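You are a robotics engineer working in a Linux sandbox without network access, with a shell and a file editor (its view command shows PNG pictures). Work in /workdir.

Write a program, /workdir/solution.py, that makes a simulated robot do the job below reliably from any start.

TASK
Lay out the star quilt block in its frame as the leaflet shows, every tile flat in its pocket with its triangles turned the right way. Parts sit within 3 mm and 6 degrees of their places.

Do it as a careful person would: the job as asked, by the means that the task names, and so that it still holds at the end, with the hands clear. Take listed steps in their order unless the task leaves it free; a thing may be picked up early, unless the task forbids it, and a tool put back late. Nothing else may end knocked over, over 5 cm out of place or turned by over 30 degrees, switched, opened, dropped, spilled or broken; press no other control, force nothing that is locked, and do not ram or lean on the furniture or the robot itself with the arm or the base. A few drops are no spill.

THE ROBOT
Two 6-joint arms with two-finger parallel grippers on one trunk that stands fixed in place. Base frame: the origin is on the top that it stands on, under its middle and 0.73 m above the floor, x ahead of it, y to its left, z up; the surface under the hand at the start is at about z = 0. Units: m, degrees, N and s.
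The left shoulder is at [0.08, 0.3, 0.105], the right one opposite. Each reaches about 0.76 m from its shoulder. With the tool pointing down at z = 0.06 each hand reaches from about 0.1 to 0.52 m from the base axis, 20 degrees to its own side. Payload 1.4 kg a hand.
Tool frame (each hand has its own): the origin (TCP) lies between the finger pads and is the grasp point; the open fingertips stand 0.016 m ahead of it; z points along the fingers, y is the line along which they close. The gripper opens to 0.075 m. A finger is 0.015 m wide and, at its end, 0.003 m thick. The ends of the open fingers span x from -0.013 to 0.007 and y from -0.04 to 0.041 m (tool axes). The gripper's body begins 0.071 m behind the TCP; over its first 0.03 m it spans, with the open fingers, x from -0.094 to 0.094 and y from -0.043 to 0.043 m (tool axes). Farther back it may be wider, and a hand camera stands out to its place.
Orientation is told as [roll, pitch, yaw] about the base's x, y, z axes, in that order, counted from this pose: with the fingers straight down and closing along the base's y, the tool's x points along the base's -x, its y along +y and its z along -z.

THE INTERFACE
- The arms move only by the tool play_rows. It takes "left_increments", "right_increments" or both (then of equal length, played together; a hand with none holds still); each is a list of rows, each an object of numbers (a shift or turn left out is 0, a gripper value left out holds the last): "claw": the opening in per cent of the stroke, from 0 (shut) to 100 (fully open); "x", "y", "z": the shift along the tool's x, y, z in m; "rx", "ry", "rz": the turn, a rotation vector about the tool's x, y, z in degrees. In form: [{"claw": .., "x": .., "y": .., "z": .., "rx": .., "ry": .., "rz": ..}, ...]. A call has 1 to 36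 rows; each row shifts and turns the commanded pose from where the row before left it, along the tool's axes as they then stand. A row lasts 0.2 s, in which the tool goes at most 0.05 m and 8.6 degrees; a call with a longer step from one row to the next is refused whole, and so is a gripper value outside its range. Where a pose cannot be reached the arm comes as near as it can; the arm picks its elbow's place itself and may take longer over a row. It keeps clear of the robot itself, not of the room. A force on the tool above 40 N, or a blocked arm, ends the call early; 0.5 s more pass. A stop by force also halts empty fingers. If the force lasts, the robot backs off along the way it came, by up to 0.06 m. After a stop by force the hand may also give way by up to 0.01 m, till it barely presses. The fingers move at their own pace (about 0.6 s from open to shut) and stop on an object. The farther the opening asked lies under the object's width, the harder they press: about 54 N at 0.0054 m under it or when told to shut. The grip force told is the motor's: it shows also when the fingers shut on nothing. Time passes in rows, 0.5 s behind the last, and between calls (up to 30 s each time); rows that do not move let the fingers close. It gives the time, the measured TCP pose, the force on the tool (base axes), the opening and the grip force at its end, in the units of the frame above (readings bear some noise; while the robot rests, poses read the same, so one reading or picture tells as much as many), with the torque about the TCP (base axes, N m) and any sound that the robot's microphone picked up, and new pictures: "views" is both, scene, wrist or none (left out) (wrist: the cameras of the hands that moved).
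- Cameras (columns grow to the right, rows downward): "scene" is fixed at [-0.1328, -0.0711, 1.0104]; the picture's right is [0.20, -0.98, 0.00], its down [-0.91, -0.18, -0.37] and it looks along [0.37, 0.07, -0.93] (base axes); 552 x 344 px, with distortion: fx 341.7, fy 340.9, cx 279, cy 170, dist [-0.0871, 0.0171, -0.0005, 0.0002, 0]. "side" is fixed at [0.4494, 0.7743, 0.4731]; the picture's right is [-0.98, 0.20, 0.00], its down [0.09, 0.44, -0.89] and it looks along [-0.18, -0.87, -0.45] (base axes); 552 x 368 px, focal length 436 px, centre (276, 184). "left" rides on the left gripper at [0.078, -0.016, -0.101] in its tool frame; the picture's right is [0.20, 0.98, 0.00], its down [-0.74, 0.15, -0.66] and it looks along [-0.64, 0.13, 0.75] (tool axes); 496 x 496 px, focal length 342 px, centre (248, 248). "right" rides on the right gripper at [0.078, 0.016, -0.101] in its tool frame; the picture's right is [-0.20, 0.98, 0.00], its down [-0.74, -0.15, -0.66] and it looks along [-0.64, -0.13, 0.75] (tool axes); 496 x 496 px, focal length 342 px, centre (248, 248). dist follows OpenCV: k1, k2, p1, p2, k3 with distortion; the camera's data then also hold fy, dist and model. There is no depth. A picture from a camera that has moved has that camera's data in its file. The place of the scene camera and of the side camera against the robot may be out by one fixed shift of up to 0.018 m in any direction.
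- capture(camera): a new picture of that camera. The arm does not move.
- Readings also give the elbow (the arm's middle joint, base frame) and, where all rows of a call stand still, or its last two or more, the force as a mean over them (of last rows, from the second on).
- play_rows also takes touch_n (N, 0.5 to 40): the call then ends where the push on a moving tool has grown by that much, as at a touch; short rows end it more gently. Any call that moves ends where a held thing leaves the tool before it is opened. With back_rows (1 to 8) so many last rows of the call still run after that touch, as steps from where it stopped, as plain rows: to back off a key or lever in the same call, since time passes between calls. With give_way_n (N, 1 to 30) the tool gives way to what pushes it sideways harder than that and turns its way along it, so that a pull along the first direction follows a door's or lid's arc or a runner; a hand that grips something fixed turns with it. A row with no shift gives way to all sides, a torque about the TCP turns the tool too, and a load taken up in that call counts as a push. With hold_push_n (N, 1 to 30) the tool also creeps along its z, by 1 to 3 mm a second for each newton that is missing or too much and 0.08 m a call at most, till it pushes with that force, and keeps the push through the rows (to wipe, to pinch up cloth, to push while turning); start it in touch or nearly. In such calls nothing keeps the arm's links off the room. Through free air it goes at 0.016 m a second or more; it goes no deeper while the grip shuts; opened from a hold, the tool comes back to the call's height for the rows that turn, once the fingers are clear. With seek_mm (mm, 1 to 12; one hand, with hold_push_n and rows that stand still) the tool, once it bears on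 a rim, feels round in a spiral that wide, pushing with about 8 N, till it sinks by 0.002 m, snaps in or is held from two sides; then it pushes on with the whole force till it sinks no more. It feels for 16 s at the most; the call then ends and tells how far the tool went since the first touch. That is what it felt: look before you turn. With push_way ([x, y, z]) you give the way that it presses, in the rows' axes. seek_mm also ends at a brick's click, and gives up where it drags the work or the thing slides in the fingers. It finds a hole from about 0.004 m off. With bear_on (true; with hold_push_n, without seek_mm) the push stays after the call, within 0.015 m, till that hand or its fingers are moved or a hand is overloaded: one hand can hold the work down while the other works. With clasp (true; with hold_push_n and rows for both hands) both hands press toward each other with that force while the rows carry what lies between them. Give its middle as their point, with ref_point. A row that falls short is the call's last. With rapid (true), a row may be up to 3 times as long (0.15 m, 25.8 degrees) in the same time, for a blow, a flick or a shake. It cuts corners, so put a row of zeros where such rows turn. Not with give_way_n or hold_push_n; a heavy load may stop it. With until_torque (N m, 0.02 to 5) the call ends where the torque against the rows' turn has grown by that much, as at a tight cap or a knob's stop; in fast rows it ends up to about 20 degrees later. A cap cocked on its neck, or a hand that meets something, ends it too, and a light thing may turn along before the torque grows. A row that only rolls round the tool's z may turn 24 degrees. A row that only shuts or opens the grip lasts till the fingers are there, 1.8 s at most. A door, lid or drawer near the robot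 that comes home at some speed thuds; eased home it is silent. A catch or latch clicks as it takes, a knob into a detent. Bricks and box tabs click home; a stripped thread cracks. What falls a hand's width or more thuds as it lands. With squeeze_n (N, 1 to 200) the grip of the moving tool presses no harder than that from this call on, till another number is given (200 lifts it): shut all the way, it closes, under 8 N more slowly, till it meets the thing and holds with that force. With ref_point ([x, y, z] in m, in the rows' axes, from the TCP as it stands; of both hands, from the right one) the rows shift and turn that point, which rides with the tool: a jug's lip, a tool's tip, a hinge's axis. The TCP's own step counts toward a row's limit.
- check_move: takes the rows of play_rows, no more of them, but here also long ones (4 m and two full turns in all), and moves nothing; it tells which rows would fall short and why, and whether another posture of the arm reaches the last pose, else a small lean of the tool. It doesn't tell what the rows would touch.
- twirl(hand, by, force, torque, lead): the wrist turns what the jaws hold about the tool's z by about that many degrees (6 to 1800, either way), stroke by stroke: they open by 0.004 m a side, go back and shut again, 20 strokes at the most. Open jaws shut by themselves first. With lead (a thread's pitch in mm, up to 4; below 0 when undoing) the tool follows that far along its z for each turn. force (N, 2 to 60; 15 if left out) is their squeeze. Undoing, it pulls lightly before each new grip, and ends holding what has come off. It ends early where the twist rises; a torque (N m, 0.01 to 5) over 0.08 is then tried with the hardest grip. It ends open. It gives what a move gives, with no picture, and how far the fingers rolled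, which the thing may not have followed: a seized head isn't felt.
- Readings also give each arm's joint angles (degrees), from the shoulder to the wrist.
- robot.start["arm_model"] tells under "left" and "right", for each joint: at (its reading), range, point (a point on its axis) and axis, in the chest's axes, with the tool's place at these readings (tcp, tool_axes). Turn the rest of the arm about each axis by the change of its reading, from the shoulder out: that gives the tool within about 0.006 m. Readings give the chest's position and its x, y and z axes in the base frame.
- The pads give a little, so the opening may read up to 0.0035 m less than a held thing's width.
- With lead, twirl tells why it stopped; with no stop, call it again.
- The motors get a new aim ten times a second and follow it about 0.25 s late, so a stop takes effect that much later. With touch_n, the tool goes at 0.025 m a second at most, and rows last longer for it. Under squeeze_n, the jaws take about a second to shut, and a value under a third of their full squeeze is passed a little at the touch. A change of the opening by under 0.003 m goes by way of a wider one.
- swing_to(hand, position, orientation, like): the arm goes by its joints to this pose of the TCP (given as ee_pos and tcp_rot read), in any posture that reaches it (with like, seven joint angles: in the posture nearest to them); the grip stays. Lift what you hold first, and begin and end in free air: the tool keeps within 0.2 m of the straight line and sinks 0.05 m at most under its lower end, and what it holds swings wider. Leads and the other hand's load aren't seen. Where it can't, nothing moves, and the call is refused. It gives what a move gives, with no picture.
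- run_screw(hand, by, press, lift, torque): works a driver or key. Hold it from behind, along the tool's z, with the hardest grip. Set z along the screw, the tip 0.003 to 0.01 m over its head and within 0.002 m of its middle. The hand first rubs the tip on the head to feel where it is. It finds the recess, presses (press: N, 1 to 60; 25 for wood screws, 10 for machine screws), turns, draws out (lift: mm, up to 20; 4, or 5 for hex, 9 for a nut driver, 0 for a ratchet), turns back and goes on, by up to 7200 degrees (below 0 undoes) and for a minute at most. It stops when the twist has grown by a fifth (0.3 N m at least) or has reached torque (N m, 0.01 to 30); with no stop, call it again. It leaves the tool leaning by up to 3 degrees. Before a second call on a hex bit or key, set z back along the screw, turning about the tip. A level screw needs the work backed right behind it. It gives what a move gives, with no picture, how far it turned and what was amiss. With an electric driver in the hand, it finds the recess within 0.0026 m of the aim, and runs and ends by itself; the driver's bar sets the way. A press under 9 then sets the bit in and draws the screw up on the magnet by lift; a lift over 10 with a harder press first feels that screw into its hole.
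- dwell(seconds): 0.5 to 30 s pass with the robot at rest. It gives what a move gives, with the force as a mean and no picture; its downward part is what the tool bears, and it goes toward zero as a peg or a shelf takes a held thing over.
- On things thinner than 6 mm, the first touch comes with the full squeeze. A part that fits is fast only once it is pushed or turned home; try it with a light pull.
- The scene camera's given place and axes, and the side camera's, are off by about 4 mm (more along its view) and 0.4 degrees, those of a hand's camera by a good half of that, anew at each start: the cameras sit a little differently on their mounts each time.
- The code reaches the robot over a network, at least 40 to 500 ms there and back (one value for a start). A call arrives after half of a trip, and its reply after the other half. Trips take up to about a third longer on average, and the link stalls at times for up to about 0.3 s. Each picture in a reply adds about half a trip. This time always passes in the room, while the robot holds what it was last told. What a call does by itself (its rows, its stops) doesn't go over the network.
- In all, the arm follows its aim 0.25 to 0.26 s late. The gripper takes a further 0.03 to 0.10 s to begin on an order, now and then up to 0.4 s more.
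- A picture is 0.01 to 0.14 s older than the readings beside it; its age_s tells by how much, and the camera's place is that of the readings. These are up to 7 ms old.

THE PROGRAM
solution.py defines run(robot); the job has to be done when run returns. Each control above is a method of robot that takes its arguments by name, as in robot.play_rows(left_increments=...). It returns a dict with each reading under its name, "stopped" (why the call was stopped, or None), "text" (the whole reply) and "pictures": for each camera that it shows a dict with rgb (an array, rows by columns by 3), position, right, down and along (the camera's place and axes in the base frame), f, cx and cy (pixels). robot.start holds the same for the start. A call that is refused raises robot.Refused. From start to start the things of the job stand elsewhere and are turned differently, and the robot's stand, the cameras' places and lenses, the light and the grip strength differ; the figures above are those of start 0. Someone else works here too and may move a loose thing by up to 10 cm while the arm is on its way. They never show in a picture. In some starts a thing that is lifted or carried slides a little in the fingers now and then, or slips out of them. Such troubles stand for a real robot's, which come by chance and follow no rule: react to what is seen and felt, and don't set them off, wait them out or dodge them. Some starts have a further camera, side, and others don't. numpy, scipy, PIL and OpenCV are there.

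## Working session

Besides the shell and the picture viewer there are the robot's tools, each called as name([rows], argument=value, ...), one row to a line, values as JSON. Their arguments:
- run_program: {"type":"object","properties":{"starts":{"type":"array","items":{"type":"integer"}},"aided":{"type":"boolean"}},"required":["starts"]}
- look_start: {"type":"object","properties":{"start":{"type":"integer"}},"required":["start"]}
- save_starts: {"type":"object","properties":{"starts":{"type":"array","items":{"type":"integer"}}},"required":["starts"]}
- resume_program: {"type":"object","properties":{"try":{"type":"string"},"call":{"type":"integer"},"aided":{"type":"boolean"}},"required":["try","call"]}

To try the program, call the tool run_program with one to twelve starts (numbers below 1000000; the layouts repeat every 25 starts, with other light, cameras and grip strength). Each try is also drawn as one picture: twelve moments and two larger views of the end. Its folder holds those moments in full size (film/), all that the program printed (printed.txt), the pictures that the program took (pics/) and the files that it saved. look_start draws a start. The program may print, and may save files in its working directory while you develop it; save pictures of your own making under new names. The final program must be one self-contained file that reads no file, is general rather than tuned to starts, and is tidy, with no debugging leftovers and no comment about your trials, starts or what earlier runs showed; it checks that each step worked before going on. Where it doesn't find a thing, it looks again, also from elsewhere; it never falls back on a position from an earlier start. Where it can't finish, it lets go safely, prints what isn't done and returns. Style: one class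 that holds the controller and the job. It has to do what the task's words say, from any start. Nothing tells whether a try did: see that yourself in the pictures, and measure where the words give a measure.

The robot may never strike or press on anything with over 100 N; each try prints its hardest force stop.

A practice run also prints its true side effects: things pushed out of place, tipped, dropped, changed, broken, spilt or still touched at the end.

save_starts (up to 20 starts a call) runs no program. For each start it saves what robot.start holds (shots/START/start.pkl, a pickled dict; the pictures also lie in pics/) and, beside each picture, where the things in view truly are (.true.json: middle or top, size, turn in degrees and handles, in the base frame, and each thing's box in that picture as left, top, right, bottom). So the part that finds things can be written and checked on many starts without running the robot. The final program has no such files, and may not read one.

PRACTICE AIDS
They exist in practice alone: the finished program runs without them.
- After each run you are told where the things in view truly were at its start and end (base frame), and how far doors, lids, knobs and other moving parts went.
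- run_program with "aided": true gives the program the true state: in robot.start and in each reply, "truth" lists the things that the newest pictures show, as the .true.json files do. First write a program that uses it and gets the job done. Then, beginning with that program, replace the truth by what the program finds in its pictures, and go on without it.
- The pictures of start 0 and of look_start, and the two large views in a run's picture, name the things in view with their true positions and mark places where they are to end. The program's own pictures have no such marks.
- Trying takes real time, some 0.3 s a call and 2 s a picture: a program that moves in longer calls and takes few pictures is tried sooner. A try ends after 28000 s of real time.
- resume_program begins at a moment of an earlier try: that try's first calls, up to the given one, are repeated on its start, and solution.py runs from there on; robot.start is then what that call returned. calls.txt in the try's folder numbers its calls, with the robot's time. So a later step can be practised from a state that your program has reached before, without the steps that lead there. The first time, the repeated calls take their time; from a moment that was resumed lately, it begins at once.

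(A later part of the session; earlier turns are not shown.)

```bash
cd /workdir && wc -l src/* && cat src/1head.py src/2arm.py
```

```text
  178 src/1head.py
  221 src/2arm.py
  296 src/3see.py
  261 src/4world.py
  151 src/5plan.py
  272 src/6job.py
 1379 total
"""Lay out the star quilt block: blue pinwheel, gold points, green corners.

The scene camera gives the rough layout. Each hand camera is then fitted to the
known shapes (fingers, frame, tiles), which tells where the hand truly is, so
every grasp and every insertion is steered by sight and checked afterwards.
Poses are 4 x 4 matrices in the base frame, in metres and radians.
"""
from types import SimpleNamespace as Record

import cv2
import numpy as np
from scipy.optimize import linear_sum_assignment
from scipy.spatial.transform import Rotation

HANDS = ("left", "right")
SIDE = {"left": 1, "right": -1}
DEG = np.pi / 180
DOWN = np.diag([-1.0, 1.0, -1.0])

# A tile's coloured corner is at (+x, +y) in its own axes.
HALF = np.array([0.022, 0.022, 0.010])
SQUARE = np.array([[1, 1, 1], [-1, 1, 1], [-1, -1, 1], [1, -1, 1]])
CORNERS = np.vstack([SQUARE * [0.02186, 0.02186, 0.010], SQUARE * [0.0216, 0.0216, -0.009]])
FACE_NORMALS = np.array([[0, 0, 1], [0, 0, 1], [0, 1, 0], [-1, 0, 0],
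                         [0, -1, 0], [1, 0, 0], [0, 0, -1]], float)
OUTSIDE, FLANK, CREAM, PRINT = range(4)
# The colour step from each print to its surroundings, chosen to be blind to the printed dots.
FADE = {"blue": (0.5, 0, -1), "gold": (-1, -0.3, 0.35), "green": (0.5, -1, 0.3)}
# Each edge: its two corners, the face on its left and the face on its right.
EDGES = np.array([[0, 1, 0, 2], [1, 2, 1, 3], [2, 3, 1, 4], [3, 0, 0, 5], [1, 3, 0, 1],
                  [4, 5, 2, 6], [5, 6, 3, 6], [6, 7, 4, 6], [7, 4, 5, 6],
                  [0, 4, 2, 5], [1, 5, 3, 2], [2, 6, 4, 3], [3, 7, 5, 4]])
SPOTS = np.array([[13, 13, 10], [15, -7, 10], [-7, 15, 10], [5, 5, 10],
                  [-13, -13, 10], [-15, 7, 10], [7, -15, 10], [-5, -5, 10]]) * 1e-3

# The frame and its surroundings, in the frame's axes: the origin lies on the table under its middle.
PITCH = 0.0525
BAR = ((0.0036, 0.0246), (0.0026, 0.0258))
FRAME_BOX = np.array([0.1125, 0.1125, 0.026])
BOARD_BOX = np.array([0.125, 0.335, 0.011])
SEAT = 0.029
PLAY = np.array([0.0008, 0.0008, 1.5 * DEG])
LEAFLET_FOOT, LEAFLET_SLOPE, LEAFLET_HALF, LEAFLET_TOP = 0.128, 0.6, 0.215, 0.27
BACK_WALL, SIDE_WALL = 0.33, -0.58

# The leaflet's block, far row first: each tile's colour and where its coloured corner points.
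PATTERN = (("green NW", "gold SW", "gold SE", "green NW"),
           ("gold NE", "blue NE", "blue SE", "gold NW"),
           ("gold SE", "blue NW", "blue SW", "gold SW"),
           ("green NW", "gold NW", "gold NE", "green NW"))
QUARTERS = {"NW": 0, "SW": 1, "SE": 2, "NE": 3}
COLOURS = ("blue", "gold", "green")

# The hand camera, the outline of one shut finger and the hand's hull, in tool axes.
CAMERA_AT = np.array([0.0782, -0.0163, -0.1002])
CAMERA_AXES = np.array([[0.2030, 0.9792, 0.0], [-0.7386, 0.1531, -0.6565], [-0.6429, 0.1333, 0.7543]])
FINGER = np.array([[6.6, 21.7, -46.3], [6.5, 7.2, -11.7], [6.4, 2.4, 15.7],
                   [5.4, 0.0, 15.5], [-7.1, 0.0, 14.9], [-45.2, 1.8, -29.9]]) * 1e-3
FINGER_ROOT = np.array([[-70, 2, -60], [7, 0, -66], [7, 26, -66]]) * 1e-3
FINGER_HULL = np.array([[6.5, 2.4, 15.5], [-7, 1.5, 15], [0, 0, 15.5], [6.5, 4.2, 5], [-15, 2, 5],
                        [6.5, 7, -12], [-23, 3, -4], [-33, 3, -15], [-45, 4, -30], [-58, 4, -36],
                        [-70, 5, -42], [-82, 5, -47], [-94, 6, -52], [7, 26, -60], [-45, 20, -60]]) * 1e-3
BODY_HULL = np.array([[-94, 43, -71], [-94, 15, -71], [94, 30, -90], [94, 0, -90], [50, 20, -110]]) * 1e-3
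BODY_ROW = 377
WRIST = np.array([-0.044, 0, 0])
FINGERTIP = 0.0155
PAD_GIVE = 0.0004
STROKE = 0.075

# The arms. What is learnt of each: joint offsets, sag of three joints, the camera's turn,
# and a joint error that is forgotten as the joint moves on.
JOINTS = [0, 1, 3, 4, 5, 6]
BACKLASH = np.array([0.14, 0.04, 0.02, 0.04, 0.03, 0.06]) * DEG
ARM_DOUBT = np.r_[[2.0] * 6, [3.0] * 3, [0.25] * 3, 0.08, 0.3, 0.3, 0.3, 0.12, 0.12] * DEG
ARM_MEMORY = np.r_[[np.inf] * 12, 1, 15, 15, 15, 1, 1] * DEG
FRAME_DOUBT = np.array([0.015, 0.015, 2 * DEG])
MAST = np.array([0.0, 0.0])

# The height of the fingertips and of a held tile's middle on the way.
CARRY = 0.068
# Grasp styles: lean about the closing line, shift off the middle, skew to the flanks, and cost.
# The shifted ones are for tiles in cramped places, which are then put down and gripped anew.
STYLES = ((0, 0, 0, 0), (-10, 0, 0, 0.2), (10, 0, 0, 0.3), (-20, 0, 0, 0.7), (20, 0, 0, 0.9),
          (15, 0.011, 0, 1.5), (25, 0.011, 0, 2), (15, 0.009, 20, 3), (15, 0.009, -20, 3),
          (25, 0.009, 20, 3.5), (25, 0.009, -20, 3.5))
CRAMPED = np.array(STYLES)[:, 1] > 0
REGRIP = 4.0
NEVER = 1000.0


def pose(turn=np.eye(3), at=(0, 0, 0)):
    out = np.tile(np.eye(4), np.shape(turn)[:-2] + (1, 1))
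    out[..., :3, :3], out[..., :3, 3] = turn, at
    return out


def spin(vector):
    return Rotation.from_rotvec(vector).as_matrix()


def turn_of(matrix):
    return Rotation.from_matrix(matrix[..., :3, :3]).as_rotvec()


def flat(x, y, z, yaw):
    return pose(spin([0, 0, yaw]), (x, y, z))


def inverse(T):
    return pose(T[:3, :3].T, -T[:3, :3].T @ T[:3, 3])


def carry(T, points):
    if T.ndim > 2:
        return points @ T[:, :3, :3].transpose(0, 2, 1) + T[:, None, :3, 3]
    return points @ T[:3, :3].T + T[:3, 3]


def raised(T, height):
    out = T.copy()
    out[..., 2, 3] += height
    return out


def nudged(T, step, pivot=None):
    """T shifted by step[:3] and turned by step[3:] about the pivot (base axes)."""
    pivot = T[:3, 3] if pivot is None else pivot
    turn = spin(step[3:])
    return pose(turn @ T[:3, :3], turn @ (T[:3, 3] - pivot) + pivot + step[:3])


def gap(T, goal):
    """The step that nudges T onto the goal."""
    turn = turn_of(goal[..., :3, :3] @ np.swapaxes(T[..., :3, :3], -1, -2))
    return np.concatenate([goal[..., :3, 3] - T[..., :3, 3], turn], -1)


def apart(A, B):
    """The level distance between two poses."""
    return np.linalg.norm(A[..., :2, 3] - B[..., :2, 3], axis=-1)


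def yaw_of(T):
    return np.arctan2(T[..., 1, 0] - T[..., 0, 1], T[..., 0, 0] + T[..., 1, 1])


def tilt_of(T):
    return np.arccos(np.clip(T[2, 2], -1, 1))


def wrap(angle, period=2 * np.pi):
    return (angle + period / 2) % period - period / 2


def ramp(value, low, high):
    return np.clip((value - low) / (high - low), 0, 1)


def above_box(points, half):
    """The distance from a box that is open downwards; negative inside."""
    out = np.concatenate([np.abs(points[..., :2]), points[..., 2:]], -1) - half
    return np.linalg.norm(np.maximum(out, 0), axis=-1) + np.minimum(out.max(-1), 0)


def spread(shift, turn):
    """A covariance from deviations in millimetres and degrees."""
    return np.diag(np.r_[np.ones(3) * shift * 1e-3, np.ones(3) * turn * DEG] ** 2)


def sample(image, uv):
    """Bilinear values of an image at pixel places of any shape; 0 outside."""
    points = np.clip(uv, -99, 9999).reshape(-1, 2).astype(np.float32) - 0.5
    count = len(points)
    points = np.pad(points, ((0, -count % 512 + 512 * (count == 0)), (0, 0))).reshape(-1, 512, 2)
    values = cv2.remap(image, points, None, cv2.INTER_LINEAR)
    return values.reshape((-1,) + image.shape[2:])[:count].reshape(uv.shape[:-1] + image.shape[2:])



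class QuiltBlock:
    """The controller and the job."""

    def __init__(self, robot):
        self.robot = robot
        self.random = np.random.default_rng(0)
        self.arms = [self.new_arm(hand, index) for index, hand in enumerate(HANDS)]
        self.belief = np.zeros(2 * len(ARM_DOUBT) + 3)
        self.doubt = np.diag(np.r_[ARM_DOUBT, ARM_DOUBT, FRAME_DOUBT] ** 2)
        self.bench = self.scene_fix = None
        self.tiles, self.duds = [], []
        self.pockets = [self.new_pocket(row, column) for row in range(4) for column in range(4)]
        self.grasps = self.new_grasps()
        self.note(robot.start)
        for arm in self.arms:
            arm.aim = arm.read
            self.fit_mount(arm, robot.start["pictures"][arm.hand])

    # ------------------------------------------------------------------ arm model

    def new_arm(self, hand, index):
        start = self.robot.start
        model = start["arm_model"][hand]
        chest = pose(Rotation.from_matrix(np.transpose(start["chest axes"])).as_matrix(), start["chest position"])
        axes = np.array(model["axis"])[JOINTS] @ chest[:3, :3].T
        mirror = np.array([1, SIDE[hand], 1])
        camera = Rotation.from_matrix((CAMERA_AXES * mirror).T * [SIDE[hand], 1, 1]).as_matrix()
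        return Record(hand=hand, part=slice(index * len(ARM_DOUBT), (index + 1) * len(ARM_DOUBT)),
                      zero=np.radians(model["at"])[JOINTS], limits=np.radians(model["range"])[JOINTS],
                      points=carry(chest, np.array(model["point"])[JOINTS]),
                      axes=axes / np.linalg.norm(axes, axis=1, keepdims=True),
                      home=chest @ pose(Rotation.from_matrix(np.transpose(model["tool_axes"])).as_matrix(),
                                        model["tcp"]),
                      joints=np.radians(model["at"])[JOINTS], slack=np.zeros(6),
                      bracket=pose(camera, CAMERA_AT * mirror), mount=pose(camera, CAMERA_AT * mirror),
                      mount_support=-1, looks=0, held=None, parked=False)

    def forward(self, arm, joints):
        """Tool poses, Jacobians and joint places for rows of joint angles."""
        chain, axes, points = pose(np.tile(np.eye(3), (len(joints), 1, 1))), [], []
        for axis, point, angle in zip(arm.axes, arm.points, (joints - arm.zero).T):
            axes.append(chain[:, :3, :3] @ axis)
            points.append(chain[:, :3, :3] @ point + chain[:, :3, 3])
            turn = spin(np.outer(angle, axis))
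            chain = chain @ pose(turn, point - turn @ point)
        tools, axes, points = chain @ arm.home, np.stack(axes, 1), np.stack(points, 1)
        jacobians = np.concatenate([np.cross(axes, tools[:, None, :3, 3] - points), axes], 2)
        return tools, jacobians.transpose(0, 2, 1), points

    def error_slopes(self, arm, joints):
        """How each learnt figure moves the true tool away from the read one."""
        tools, jacobians, points = self.forward(arm, joints)
        ends = np.concatenate([points[:, 1:4], tools[:, None, :3, 3]], 1)
        masses = (ends[:, 1:] + ends[:, :-1]) / 2
        loads = [(np.cross(masses[:, k:] - ends[:, k, None], [0, 0, -1]).sum(1) * jacobians[:, 3:, k + 1]).sum(1)
                 for k in range(3)]
        camera = np.concatenate([np.zeros((len(joints), 3, 3)), tools[:, :3, :3]], 1)
        return np.concatenate([jacobians, jacobians[:, :, 1:4] * np.stack(loads, 1)[:, None], camera, jacobians], 2)

    def remembered(self, arm, joints):
        """The share of each learnt figure that still holds at these joint angles."""
        return np.exp(-np.tile(np.abs(joints - arm.joints), 3) / ARM_MEMORY)

    def errors(self, arm, joints):
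        """The steps from read to true tool poses at these joint angles."""
        figures = self.belief[arm.part] * self.remembered(arm, joints)
        return np.einsum("nij,nj->ni", self.error_slopes(arm, joints), figures)

    def tool(self, arm):
        """Where the hand truly is, as far as is known."""
        slopes = self.error_slopes(arm, arm.joints[None])[0]
        return nudged(arm.read, slopes @ self.belief[arm.part] + slopes[:, :6] @ arm.slack)

    def polar(self, arm, T):
        """A tool pose as the wrist's radius and bearing, the height, the roll and the lean."""
        wrist = T[..., :3, :3] @ WRIST + T[..., :3, 3] - arm.points[0]
        bearing, yaw = np.arctan2(wrist[..., 1], wrist[..., 0]), yaw_of(T[..., :3, :3] @ DOWN)
        lean = turn_of(spin(np.multiply.outer(-yaw, [0, 0, 1])) @ T[..., :3, :3] @ DOWN)
        return np.stack([np.hypot(wrist[..., 0], wrist[..., 1]), bearing, T[..., 2, 3],
                         wrap(yaw - bearing), lean[..., 0], lean[..., 1]], -1)

    def from_polar(self, arm, values):
        radius, bearing, height, roll, *lean = values
        turn = spin([0, 0, bearing + roll]) @ spin([*lean, 0]) @ DOWN
        at = (arm.points[0] - turn @ WRIST)[:2] + radius * np.array([np.cos(bearing), np.sin(bearing)])
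        return pose(turn, (*at, height))

    def solve(self, arm, goals):
        """Joint readings that put the hand truly at these poses, and their room to the joint limits."""
        away = self.polar(arm, goals) - self.polar(arm, arm.home)
        joints = np.tile(arm.zero, (len(goals), 1))
        joints[:, 0] += away[:, 1] * np.sign(arm.axes[0, 2])
        joints[:, 5] += away[:, 3] * np.sign(arm.axes[5, 2])
        for _ in range(9):
            tools, jacobians, _ = self.forward(arm, joints)
            miss, across = gap(tools, goals), jacobians.transpose(0, 2, 1)
            damped = np.linalg.solve(across @ jacobians + 1e-5 * np.eye(6), across)
            step = np.einsum("nij,nj->ni", damped, miss)
            joints += step * np.minimum(1, 0.5 / (np.abs(step).max(1, keepdims=True) + 1e-9))
        joints -= np.einsum("nij,nj->ni", damped, self.errors(arm, joints))
        room = np.minimum(joints - arm.limits[:, 0], arm.limits[:, 1] - joints).min(1)
        return joints, np.where(np.abs(miss).max(1) < 0.002, room, -1)

    # ------------------------------------------------------------------ motion

    def note(self, reply):
        """Take in new readings."""
        for arm in self.arms:
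            joints = np.radians(reply[arm.hand + "_joint angles"])[JOINTS]
            keep, fresh = np.ones(len(self.belief)), np.zeros(len(self.belief))
            keep[arm.part] = self.remembered(arm, joints)
            fresh[arm.part] = ARM_DOUBT ** 2 * (1 - keep[arm.part] ** 2)
            self.belief, self.doubt = self.belief * keep, self.doubt * np.outer(keep, keep) + np.diag(fresh)
            arm.slack = np.clip(arm.slack - (joints - arm.joints), -BACKLASH, BACKLASH)
            turn = Rotation.from_euler("xyz", reply[arm.hand + "_tcp_rot"], degrees=True).as_matrix()
            arm.joints, arm.read = joints, pose(turn @ DOWN, reply[arm.hand + "_ee_pos"])
            arm.opening = reply[arm.hand + "_width"]

    def rows(self, start, path, pace, twist):
        rows = []
        for goal in path:
            step = inverse(start) @ goal
            turn = turn_of(step)
            count = int(max(np.linalg.norm(step[:3, 3]) / pace, np.linalg.norm(turn) / twist)) + 1
            for done in range(count):
                values = np.r_[spin(-turn * done / count) @ step[:3, 3], turn / DEG] / count
                rows.append(dict(zip(("x", "y", "z", "rx", "ry", "rz"), values.tolist())))
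            start = goal
        return rows

    def play(self, arm, path, pace=0.03, opening=None):
        """Lead the commanded pose along a path. False if the arm was stopped or fell short."""
        rows = self.rows(arm.aim, path, pace, 7.5 * DEG)
        if opening is not None:
            rows[0]["claw"] = 100 * opening / STROKE
        arm.aim, arm.parked = path[-1], False
        for first in range(0, len(rows), 36):
            reply = self.robot.play_rows(**{arm.hand + "_increments": rows[first:first + 36]})
            self.note(reply)
            if reply["stopped"] or "out of reach" in reply["text"]:
                arm.aim = arm.read
                return False
        if np.linalg.norm(gap(arm.aim, arm.read)[:3]) > 0.03:
            arm.aim = arm.read
        return True

    def set_grip(self, arm, opening):
        self.note(self.robot.play_rows(**{arm.hand + "_increments": [{"claw": 100 * opening / STROKE}]}))

    def shift(self, arm, step, pace=0.01, opening=None):
        return self.play(arm, [nudged(arm.aim, np.asarray(step, float))], pace, opening)

    def misfit(self, arm, goal, level, height, turn):
        """The step to a goal for the fingertips, and its size as a share of the tolerances."""
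        tool = self.tool(arm)
        tip = pose(at=(0, 0, FINGERTIP))
        miss = gap(tool @ tip, goal @ tip)
        return gap(tool, goal), max(np.hypot(*miss[:2]) / level, abs(miss[2]) / height, np.abs(miss[3:]).max() / turn)

    def settle(self, arm, goal, level=0.001, height=0.0015, turn=1.0 * DEG, tries=7, opening=None):
        """Bring the hand to a near pose, working off what friction and sag leave. False if it was held up."""
        for _ in range(tries):
            step, size = self.misfit(arm, goal, level, height, turn)
            if size < 1 and opening is None:
                break
            if not self.shift(arm, step * (1 if size > 4 else 0.7), opening=opening):
                return False
            opening = None
        return True

    def rise(self, arm, opening=None):
        """Lift the fingertips straight up to the height for travel."""
        for _ in range(3):
            lack = CARRY - carry(self.tool(arm), np.array([0, 0, FINGERTIP]))[2]
            if (lack < 0.005 and not opening) or not self.shift(arm, [0, 0, max(lack, 0), 0, 0, 0], 0.015, opening):
                break
            opening = None

    def route(self, arm, goal, then=()):
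        """Commanded poses that swing the hand to a goal clear of the room and the robot, or None.
        The poses in `then` have to be open from there as well."""
        here = self.tool(arm)
        first, last = self.polar(arm, here), self.polar(arm, goal)
        need = min(0.012, self.room_around(arm, np.array([here, goal])).min() - 0.003)
        for low, high in ((0.22, 1.0), (0.25, 0.41), (0.27, 0.37), (0.29, 0.32), (0.26, 0.26)):
            corners = np.array([first, first, last, last])
            corners[1:3, 0] = np.clip(corners[1:3, 0], low, high)
            path = []
            for a, b in zip(corners, corners[1:]):
                turn = max(abs(b - a)[[1, 3, 4, 5]].max(), abs((b - a)[[1, 3]].sum()))
                count = int(np.ceil(max(abs(b - a)[[0, 2]].max() / 0.03, turn / (14 * DEG))))
                path += [self.from_polar(arm, values) for values in np.linspace(a, b, count + 1)[1:]]
            path = np.array(path[:-1] + [goal] + list(then))
            joints, room = self.solve(arm, path)
            if room.min() < 0.5 * DEG or self.room_around(arm, path[:len(path) - len(then)]).min() < need:
                continue
            aims = [nudged(T, -error) for T, error in zip(path, self.errors(arm, joints))]
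            rows = self.rows(arm.aim, aims[::-1][::1 + len(aims) // 37][::-1], 1.0, np.pi)
            if "fall short" not in self.robot.check_move(**{arm.hand + "_increments": rows})["text"]:
                return aims[:len(aims) - len(then)]
        return None

    def travel(self, arm, goal, then=(), opening=None):
        """Go to a pose above the work, with the other arm out of the way."""
        for other in self.arms:
            if other is not arm:
                self.park(other)
        self.rise(arm)
        path = self.route(arm, goal, then)
        return path is not None and self.play(arm, path, opening=opening)

    def park(self, arm):
        """Fold the arm up and away to its own side."""
        for bearing in (40, 25, 10, 0):
            goal = self.from_polar(arm, [0.23, SIDE[arm.hand] * bearing * DEG, 0.12, 0, 0, 0])
            if not arm.parked and self.room_around(arm, goal[None])[0] > 0.03:
                self.rise(arm)
                path = self.route(arm, goal)
                arm.parked = path is not None and self.play(arm, path)
```

```bash
cd /workdir && cat src/6job.py
```

```text
    # ------------------------------------------------------------------ the job

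    def scene(self):
        return self.robot.capture(camera="scene")["pictures"]["scene"]

    def look_at(self, arm, points, rolls):
        """Look at some points with a hand's camera; None if the arm finds no pose for it."""
        for tool in self.vantages(arm, points, rolls):
            if self.travel(arm, tool, opening=STROKE):
                return self.look(arm)
        return None

    def look_closer(self, arm, tile):
        """Give a tile whose place is only roughly known a look of its own."""
        if tile.rough and self.knows(tile):
            self.look_at(arm, carry(tile.pose, SQUARE * [0.05, 0.05, 0.01]), (-90, -45, 0, 45, 90))

    def stretch(self, arm):
        """Hold the arm out ahead, which uncovers what it hides when parked."""
        self.rise(arm)
        path = self.route(arm, self.from_polar(arm, [0.34, -SIDE[arm.hand] * 10 * DEG, 0.12, 0, 0, 0]))
        return path is not None and self.play(arm, path)

    def take_bearings(self):
        """Find the frame, learn both arms' errors against it, and find the tiles."""
        pictures = [self.robot.start["pictures"]["scene"]]
        found = [self.find_frame(self.view_of(pictures[0]))]
        self.bench = found[0].pose if found[0].score > 0.3 else None
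        for shift_arm in (self.park, self.stretch, self.park):
            for arm in self.arms:
                shift_arm(arm)
            pictures.append(self.scene())
            found.append(self.find_frame(self.view_of(pictures[-1])))
            best = max(found, key=lambda frame: frame.score)
            if best.score > 0.35:
                break
        self.bench = best.pose
        self.belief[-3:] = *best.pose[:2, 3], yaw_of(best.pose)
        for arm in sorted(self.arms, key=lambda arm: np.hypot(*(best.pose[:3, 3] - arm.points[0])[:2])):
            for rolls in ((-20, 0, 20), (60, 90), (-60, -90), (-40, 40), (0,)):
                if arm.looks < 3:
                    self.look_at(arm, carry(self.frame(), np.array([p.seat[:3, 3] for p in self.pockets])), rolls)
        self.bench = self.frame()
        self.scene_fix = pose(at=self.bench[:3, 3] - best.pose[:3, 3])
        for picture in pictures[::-1]:
            self.survey(picture)
        return any(arm.looks for arm in self.arms)

    def searches(self, colour):
        """Ever wider ways of looking for a tile that is not known; pauses after each."""
        for shift_arm in (self.park, self.stretch):
            for arm in self.arms:
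                shift_arm(arm)
            self.survey(self.scene())
            yield
        self.duds = []
        for x in (0, -0.14, 0.12):
            for y in np.arange(-0.45, 0.46, 0.15):
                points = carry(self.bench, SQUARE * [0.05, 0.06, 0] + [x, y, 0.025])
                arm = min(self.arms, key=lambda arm: np.hypot(*(points.mean(0) - arm.points[0])[:2]))
                self.look_at(arm, points, (-60, 0, 60))
                yield

    def has_tile(self, arm):
        """Whether the fingers still stand as far apart as a tile is wide."""
        if arm.held and arm.opening < 0.037:
            arm.held = None
        return arm.held is not None

    def approach(self, move):
        """Bring the open fingers round a tile, by sight. False if the plan no longer holds."""
        arm, tile = move.arm, move.tile
        planned, goal = tile.pose, self.grasps_at(tile.pose)[move.grasp]
        if not self.travel(arm, self.aloft(goal), then=[goal], opening=STROKE):
            tile.trouble[move.choice] += NEVER
            self.look_closer(arm, tile)
            return False
        crowding = self.crowding(goal[None], tile)[0]
        for stage in range(5):
            if not any(tile is seen for seen in self.look(arm).measured):
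                tile.trouble[move.choice[:2]] += 3
                self.look_closer(arm, tile)
                if not self.knows(tile):
                    self.duds.append((tile.colour, planned))
                return False
            if tile.colour == "green":
                tile.pose = tile.pose @ flat(0, 0, 0, np.round(yaw_of(inverse(tile.pose) @ planned) / np.pi * 2)
                                             * np.pi / 2)
            change, goal = gap(planned, tile.pose), self.grasps_at(tile.pose)[move.grasp]
            if (tile.pocket or np.hypot(*change[:2]) > 0.015 or np.abs(change[3:]).max() > 10 * DEG
                    or self.crowding(goal[None], tile)[0] > crowding + 2):
                tile.trouble[move.choice] += 0.1
                return False
            way = np.array([0, 0, 1]) if CRAMPED[move.grasp[1]] else tile.pose[:3, 2]
            over = nudged(goal, np.r_[0.019 * way, 0, 0, 0])
            if stage and self.misfit(arm, over, 0.002, 0.004, 2 * DEG)[1] < 1:
                self.settle(arm, goal, level=0.0018, height=0.0015, turn=2 * DEG, tries=5)
                if self.misfit(arm, goal, 0.0035, 0.003, 4 * DEG)[1] < 1:
                    return True
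                break
            widths = np.array([0.06, 0.056, 0.052, 0.049]) + (0.008 if STYLES[move.grasp[1]][2] else 0)
            opening = next((w for w in widths if self.finger_room(goal[None], w, tile)[0] > 0.0015), widths[-1])
            if not self.settle(arm, over, level=0.0014, height=0.003, tries=5, opening=None if stage else opening):
                break
        tile.trouble[move.choice] += 4
        return False

    def pick(self, move):
        arm, tile = move.arm, move.tile
        if self.approach(move):
            grip = inverse(self.grasps_at(tile.pose)[move.grasp]) @ tile.pose
            self.set_grip(arm, 0.03)
            if 0.037 < arm.opening < 0.056:
                arm.held = Record(colour=tile.colour, grip=grip, sure=False)
                self.forget(tile)
                self.shift(arm, [0, 0, 0.012, 0, 0, 0], pace=0.006)
            else:
                tile.trouble[move.choice] += 4
                tile.rough = True
                self.set_grip(arm, 0.052)
        self.rise(arm)
        return self.has_tile(arm)

    def let_go(self, arm):
        """Open the fingers a little, draw them out upwards, and see where the tile lies."""
        tile = self.new_tile(arm.held.colour, self.tool(arm) @ arm.held.grip)
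        tile.rough, arm.held = False, None
        self.set_grip(arm, max(arm.opening + 0.004, 0.0495))
        self.shift(arm, [0, 0, 0.022 + max(0, gap(arm.aim, arm.read)[2]), 0, 0, 0], pace=0.006)
        self.rise(arm, opening=STROKE)
        self.doubt[-3:, -3:] += np.diag([0.0005, 0.0005, 0.2 * DEG]) ** 2
        self.look(arm)
        return tile

    def insert(self, move):
        """Carry the held tile to its pocket, line it up by sight and set it in."""
        arm = move.arm

        def goal(height):
            return raised(self.frame() @ move.place, height) @ inverse(arm.held.grip)

        def watch():
            view = self.look(arm) if self.has_tile(arm) else None
            return view is not None and view.located and arm.held.sure and square()

        def square():
            closing = np.abs(arm.held.grip[1, :2]).max()
            return closing > np.cos(6 * DEG) and not self.blockers(self.frame() @ move.place)

        if not self.travel(arm, self.aloft(goal(0)), then=[goal(0)]) or not watch():
            return False
        for attempt in range(4):
            if not self.has_tile(arm) or self.crowding(goal(0)[None])[0] > 8:
                return False
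            if attempt == 0:
                self.settle(arm, goal(0.027), level=0.002, height=0.005, tries=3)
            for _ in range(5):
                if not self.has_tile(arm):
                    return False
                self.settle(arm, goal(0.011), level=0.0008, height=0.0025, turn=0.8 * DEG, tries=5)
                if not watch():
                    return False
                if self.misfit(arm, goal(0.011), 0.0011, 0.003, 1.2 * DEG)[1] < 1:
                    break
            self.lower(arm, goal(0))
            if not watch():
                return False
            off = inverse(self.frame() @ move.place) @ self.tool(arm) @ arm.held.grip
            if carry(off, CORNERS[4:])[:, 2].max() < CORNERS[4, 2] + 0.0035:
                return self.let_go(arm).pocket is not None
            self.shift(arm, [0, 0, 0.006 + max(0, gap(arm.aim, arm.read)[2]), 0, 0, 0])
        return False

    def lower(self, arm, goal):
        """Sink to a pose at which the held tile rests on something, and press lightly."""
        for attempt in range(3):
            step = gap(self.tool(arm), goal)
            spare = 0.011 - gap(arm.aim, arm.read)[2]
            sink = max(step[2] - 0.001, -spare) if attempt else step[2] - 0.001
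            if step[2] > -0.0006 or spare < 0.001:
                break
            if not self.shift(arm, [0.5 * step[0], 0.5 * step[1], sink, 0, 0, 0], pace=0.003):
                break

    def set_aside(self, move):
        """Put the held tile down on a free spot, on the planned one if that can be done."""
        arm, grasp = move.arm, self.grasps[move.grasp]
        self.rise(arm)
        places = [spot @ flat(0, 0, 0, turn * np.pi / 2) for spot in self.spots() for turn in range(4)]
        places = np.array(places + [move.place] * (move.pocket is None))
        tools = places @ grasp
        costs = self.reach_costs(arm, tools) + self.crowding(tools) + 3 * apart(places, self.tool(arm))
        costs[-1] -= 10 * (move.pocket is None)
        for index in np.argsort(costs)[:12]:
            if costs[index] < NEVER / 2 and self.travel(arm, self.aloft(tools[index]), then=[tools[index]]):
                if self.has_tile(arm):
                    self.look(arm)
                if not self.has_tile(arm):
                    return
                if not self.blockers(places[index], room=0.058):
                    bottom = carry(tools[index] @ arm.held.grip, HALF * np.sign(CORNERS))[:, 2].min()
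                    goal = raised(tools[index], max(places[index][2, 3] - HALF[2] - bottom, -0.004))
                    self.settle(arm, raised(goal, 0.008), level=0.003, height=0.003, turn=2 * DEG)
                    self.lower(arm, goal)
                    break
            if not self.has_tile(arm):
                return
        if self.has_tile(arm):
            self.let_go(arm)

    def carry_out(self, move):
        arm = move.arm
        if not self.pick(move):
            return
        if move.pocket and not self.insert(move):
            move.pocket.trouble[move.choice[0]] += 0.3
            move.pocket.trouble[move.choice[0], (move.grasp[0] + move.turn) % 4] += 1
        if self.has_tile(arm):
            self.set_aside(move)

    def inspect(self):
        """Look over the finished block once more. False if a tile has left its place."""
        unchecked = [tile for tile in self.tiles if tile.pocket]
        for attempt in range(6):
            if unchecked:
                points = np.array([tile.pose[:3, 3] for tile in unchecked[:4]])
                arm = min(self.arms, key=lambda arm: np.hypot(*(points.mean(0) - arm.points[0])[:2]))
                view = self.look_at(arm, points, (-90, -45, 0, 45, 90))
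                measured = view.measured if view else []
                unchecked = [tile for tile in unchecked[1:] + unchecked[:1] if not any(tile is seen for seen in measured)]
        return not any(self.open_pockets(colour) for colour in COLOURS)

    def lay_out(self):
        """Fill the pockets colour by colour, in the leaflet's order."""
        left_out, search = set(), None
        for _ in range(400):
            colour = next((c for c in COLOURS if self.open_pockets(c) and c not in left_out), None)
            if colour is None:
                if left_out or self.inspect():
                    return
                continue
            move = self.choose(colour)
            if move:
                placed = len(self.open_pockets(colour))
                self.carry_out(move)
                search = None if len(self.open_pockets(colour)) < placed else search
                continue
            search = search or self.searches(colour)
            if next(search, "nowhere") == "nowhere":
                left_out.add(colour)
                search = None

    def run(self):
        try:
            if self.take_bearings():
                self.lay_out()
        except self.robot.Refused as refusal:
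            print("The robot refused a call:", refusal)
        for arm in self.arms:
            if self.has_tile(arm):
                self.lower(arm, raised(self.tool(arm), SEAT - CARRY))
                self.let_go(arm)
            self.park(arm)
        missing = [pocket for colour in COLOURS for pocket in self.open_pockets(colour)]
        for pocket in missing:
            print(f"Not done: the {pocket.colour} tile in row {pocket.row + 1}, column {pocket.column + 1}.")
        if not missing:
            print("The star block is laid out.")


def run(robot):
    QuiltBlock(robot).run()
```

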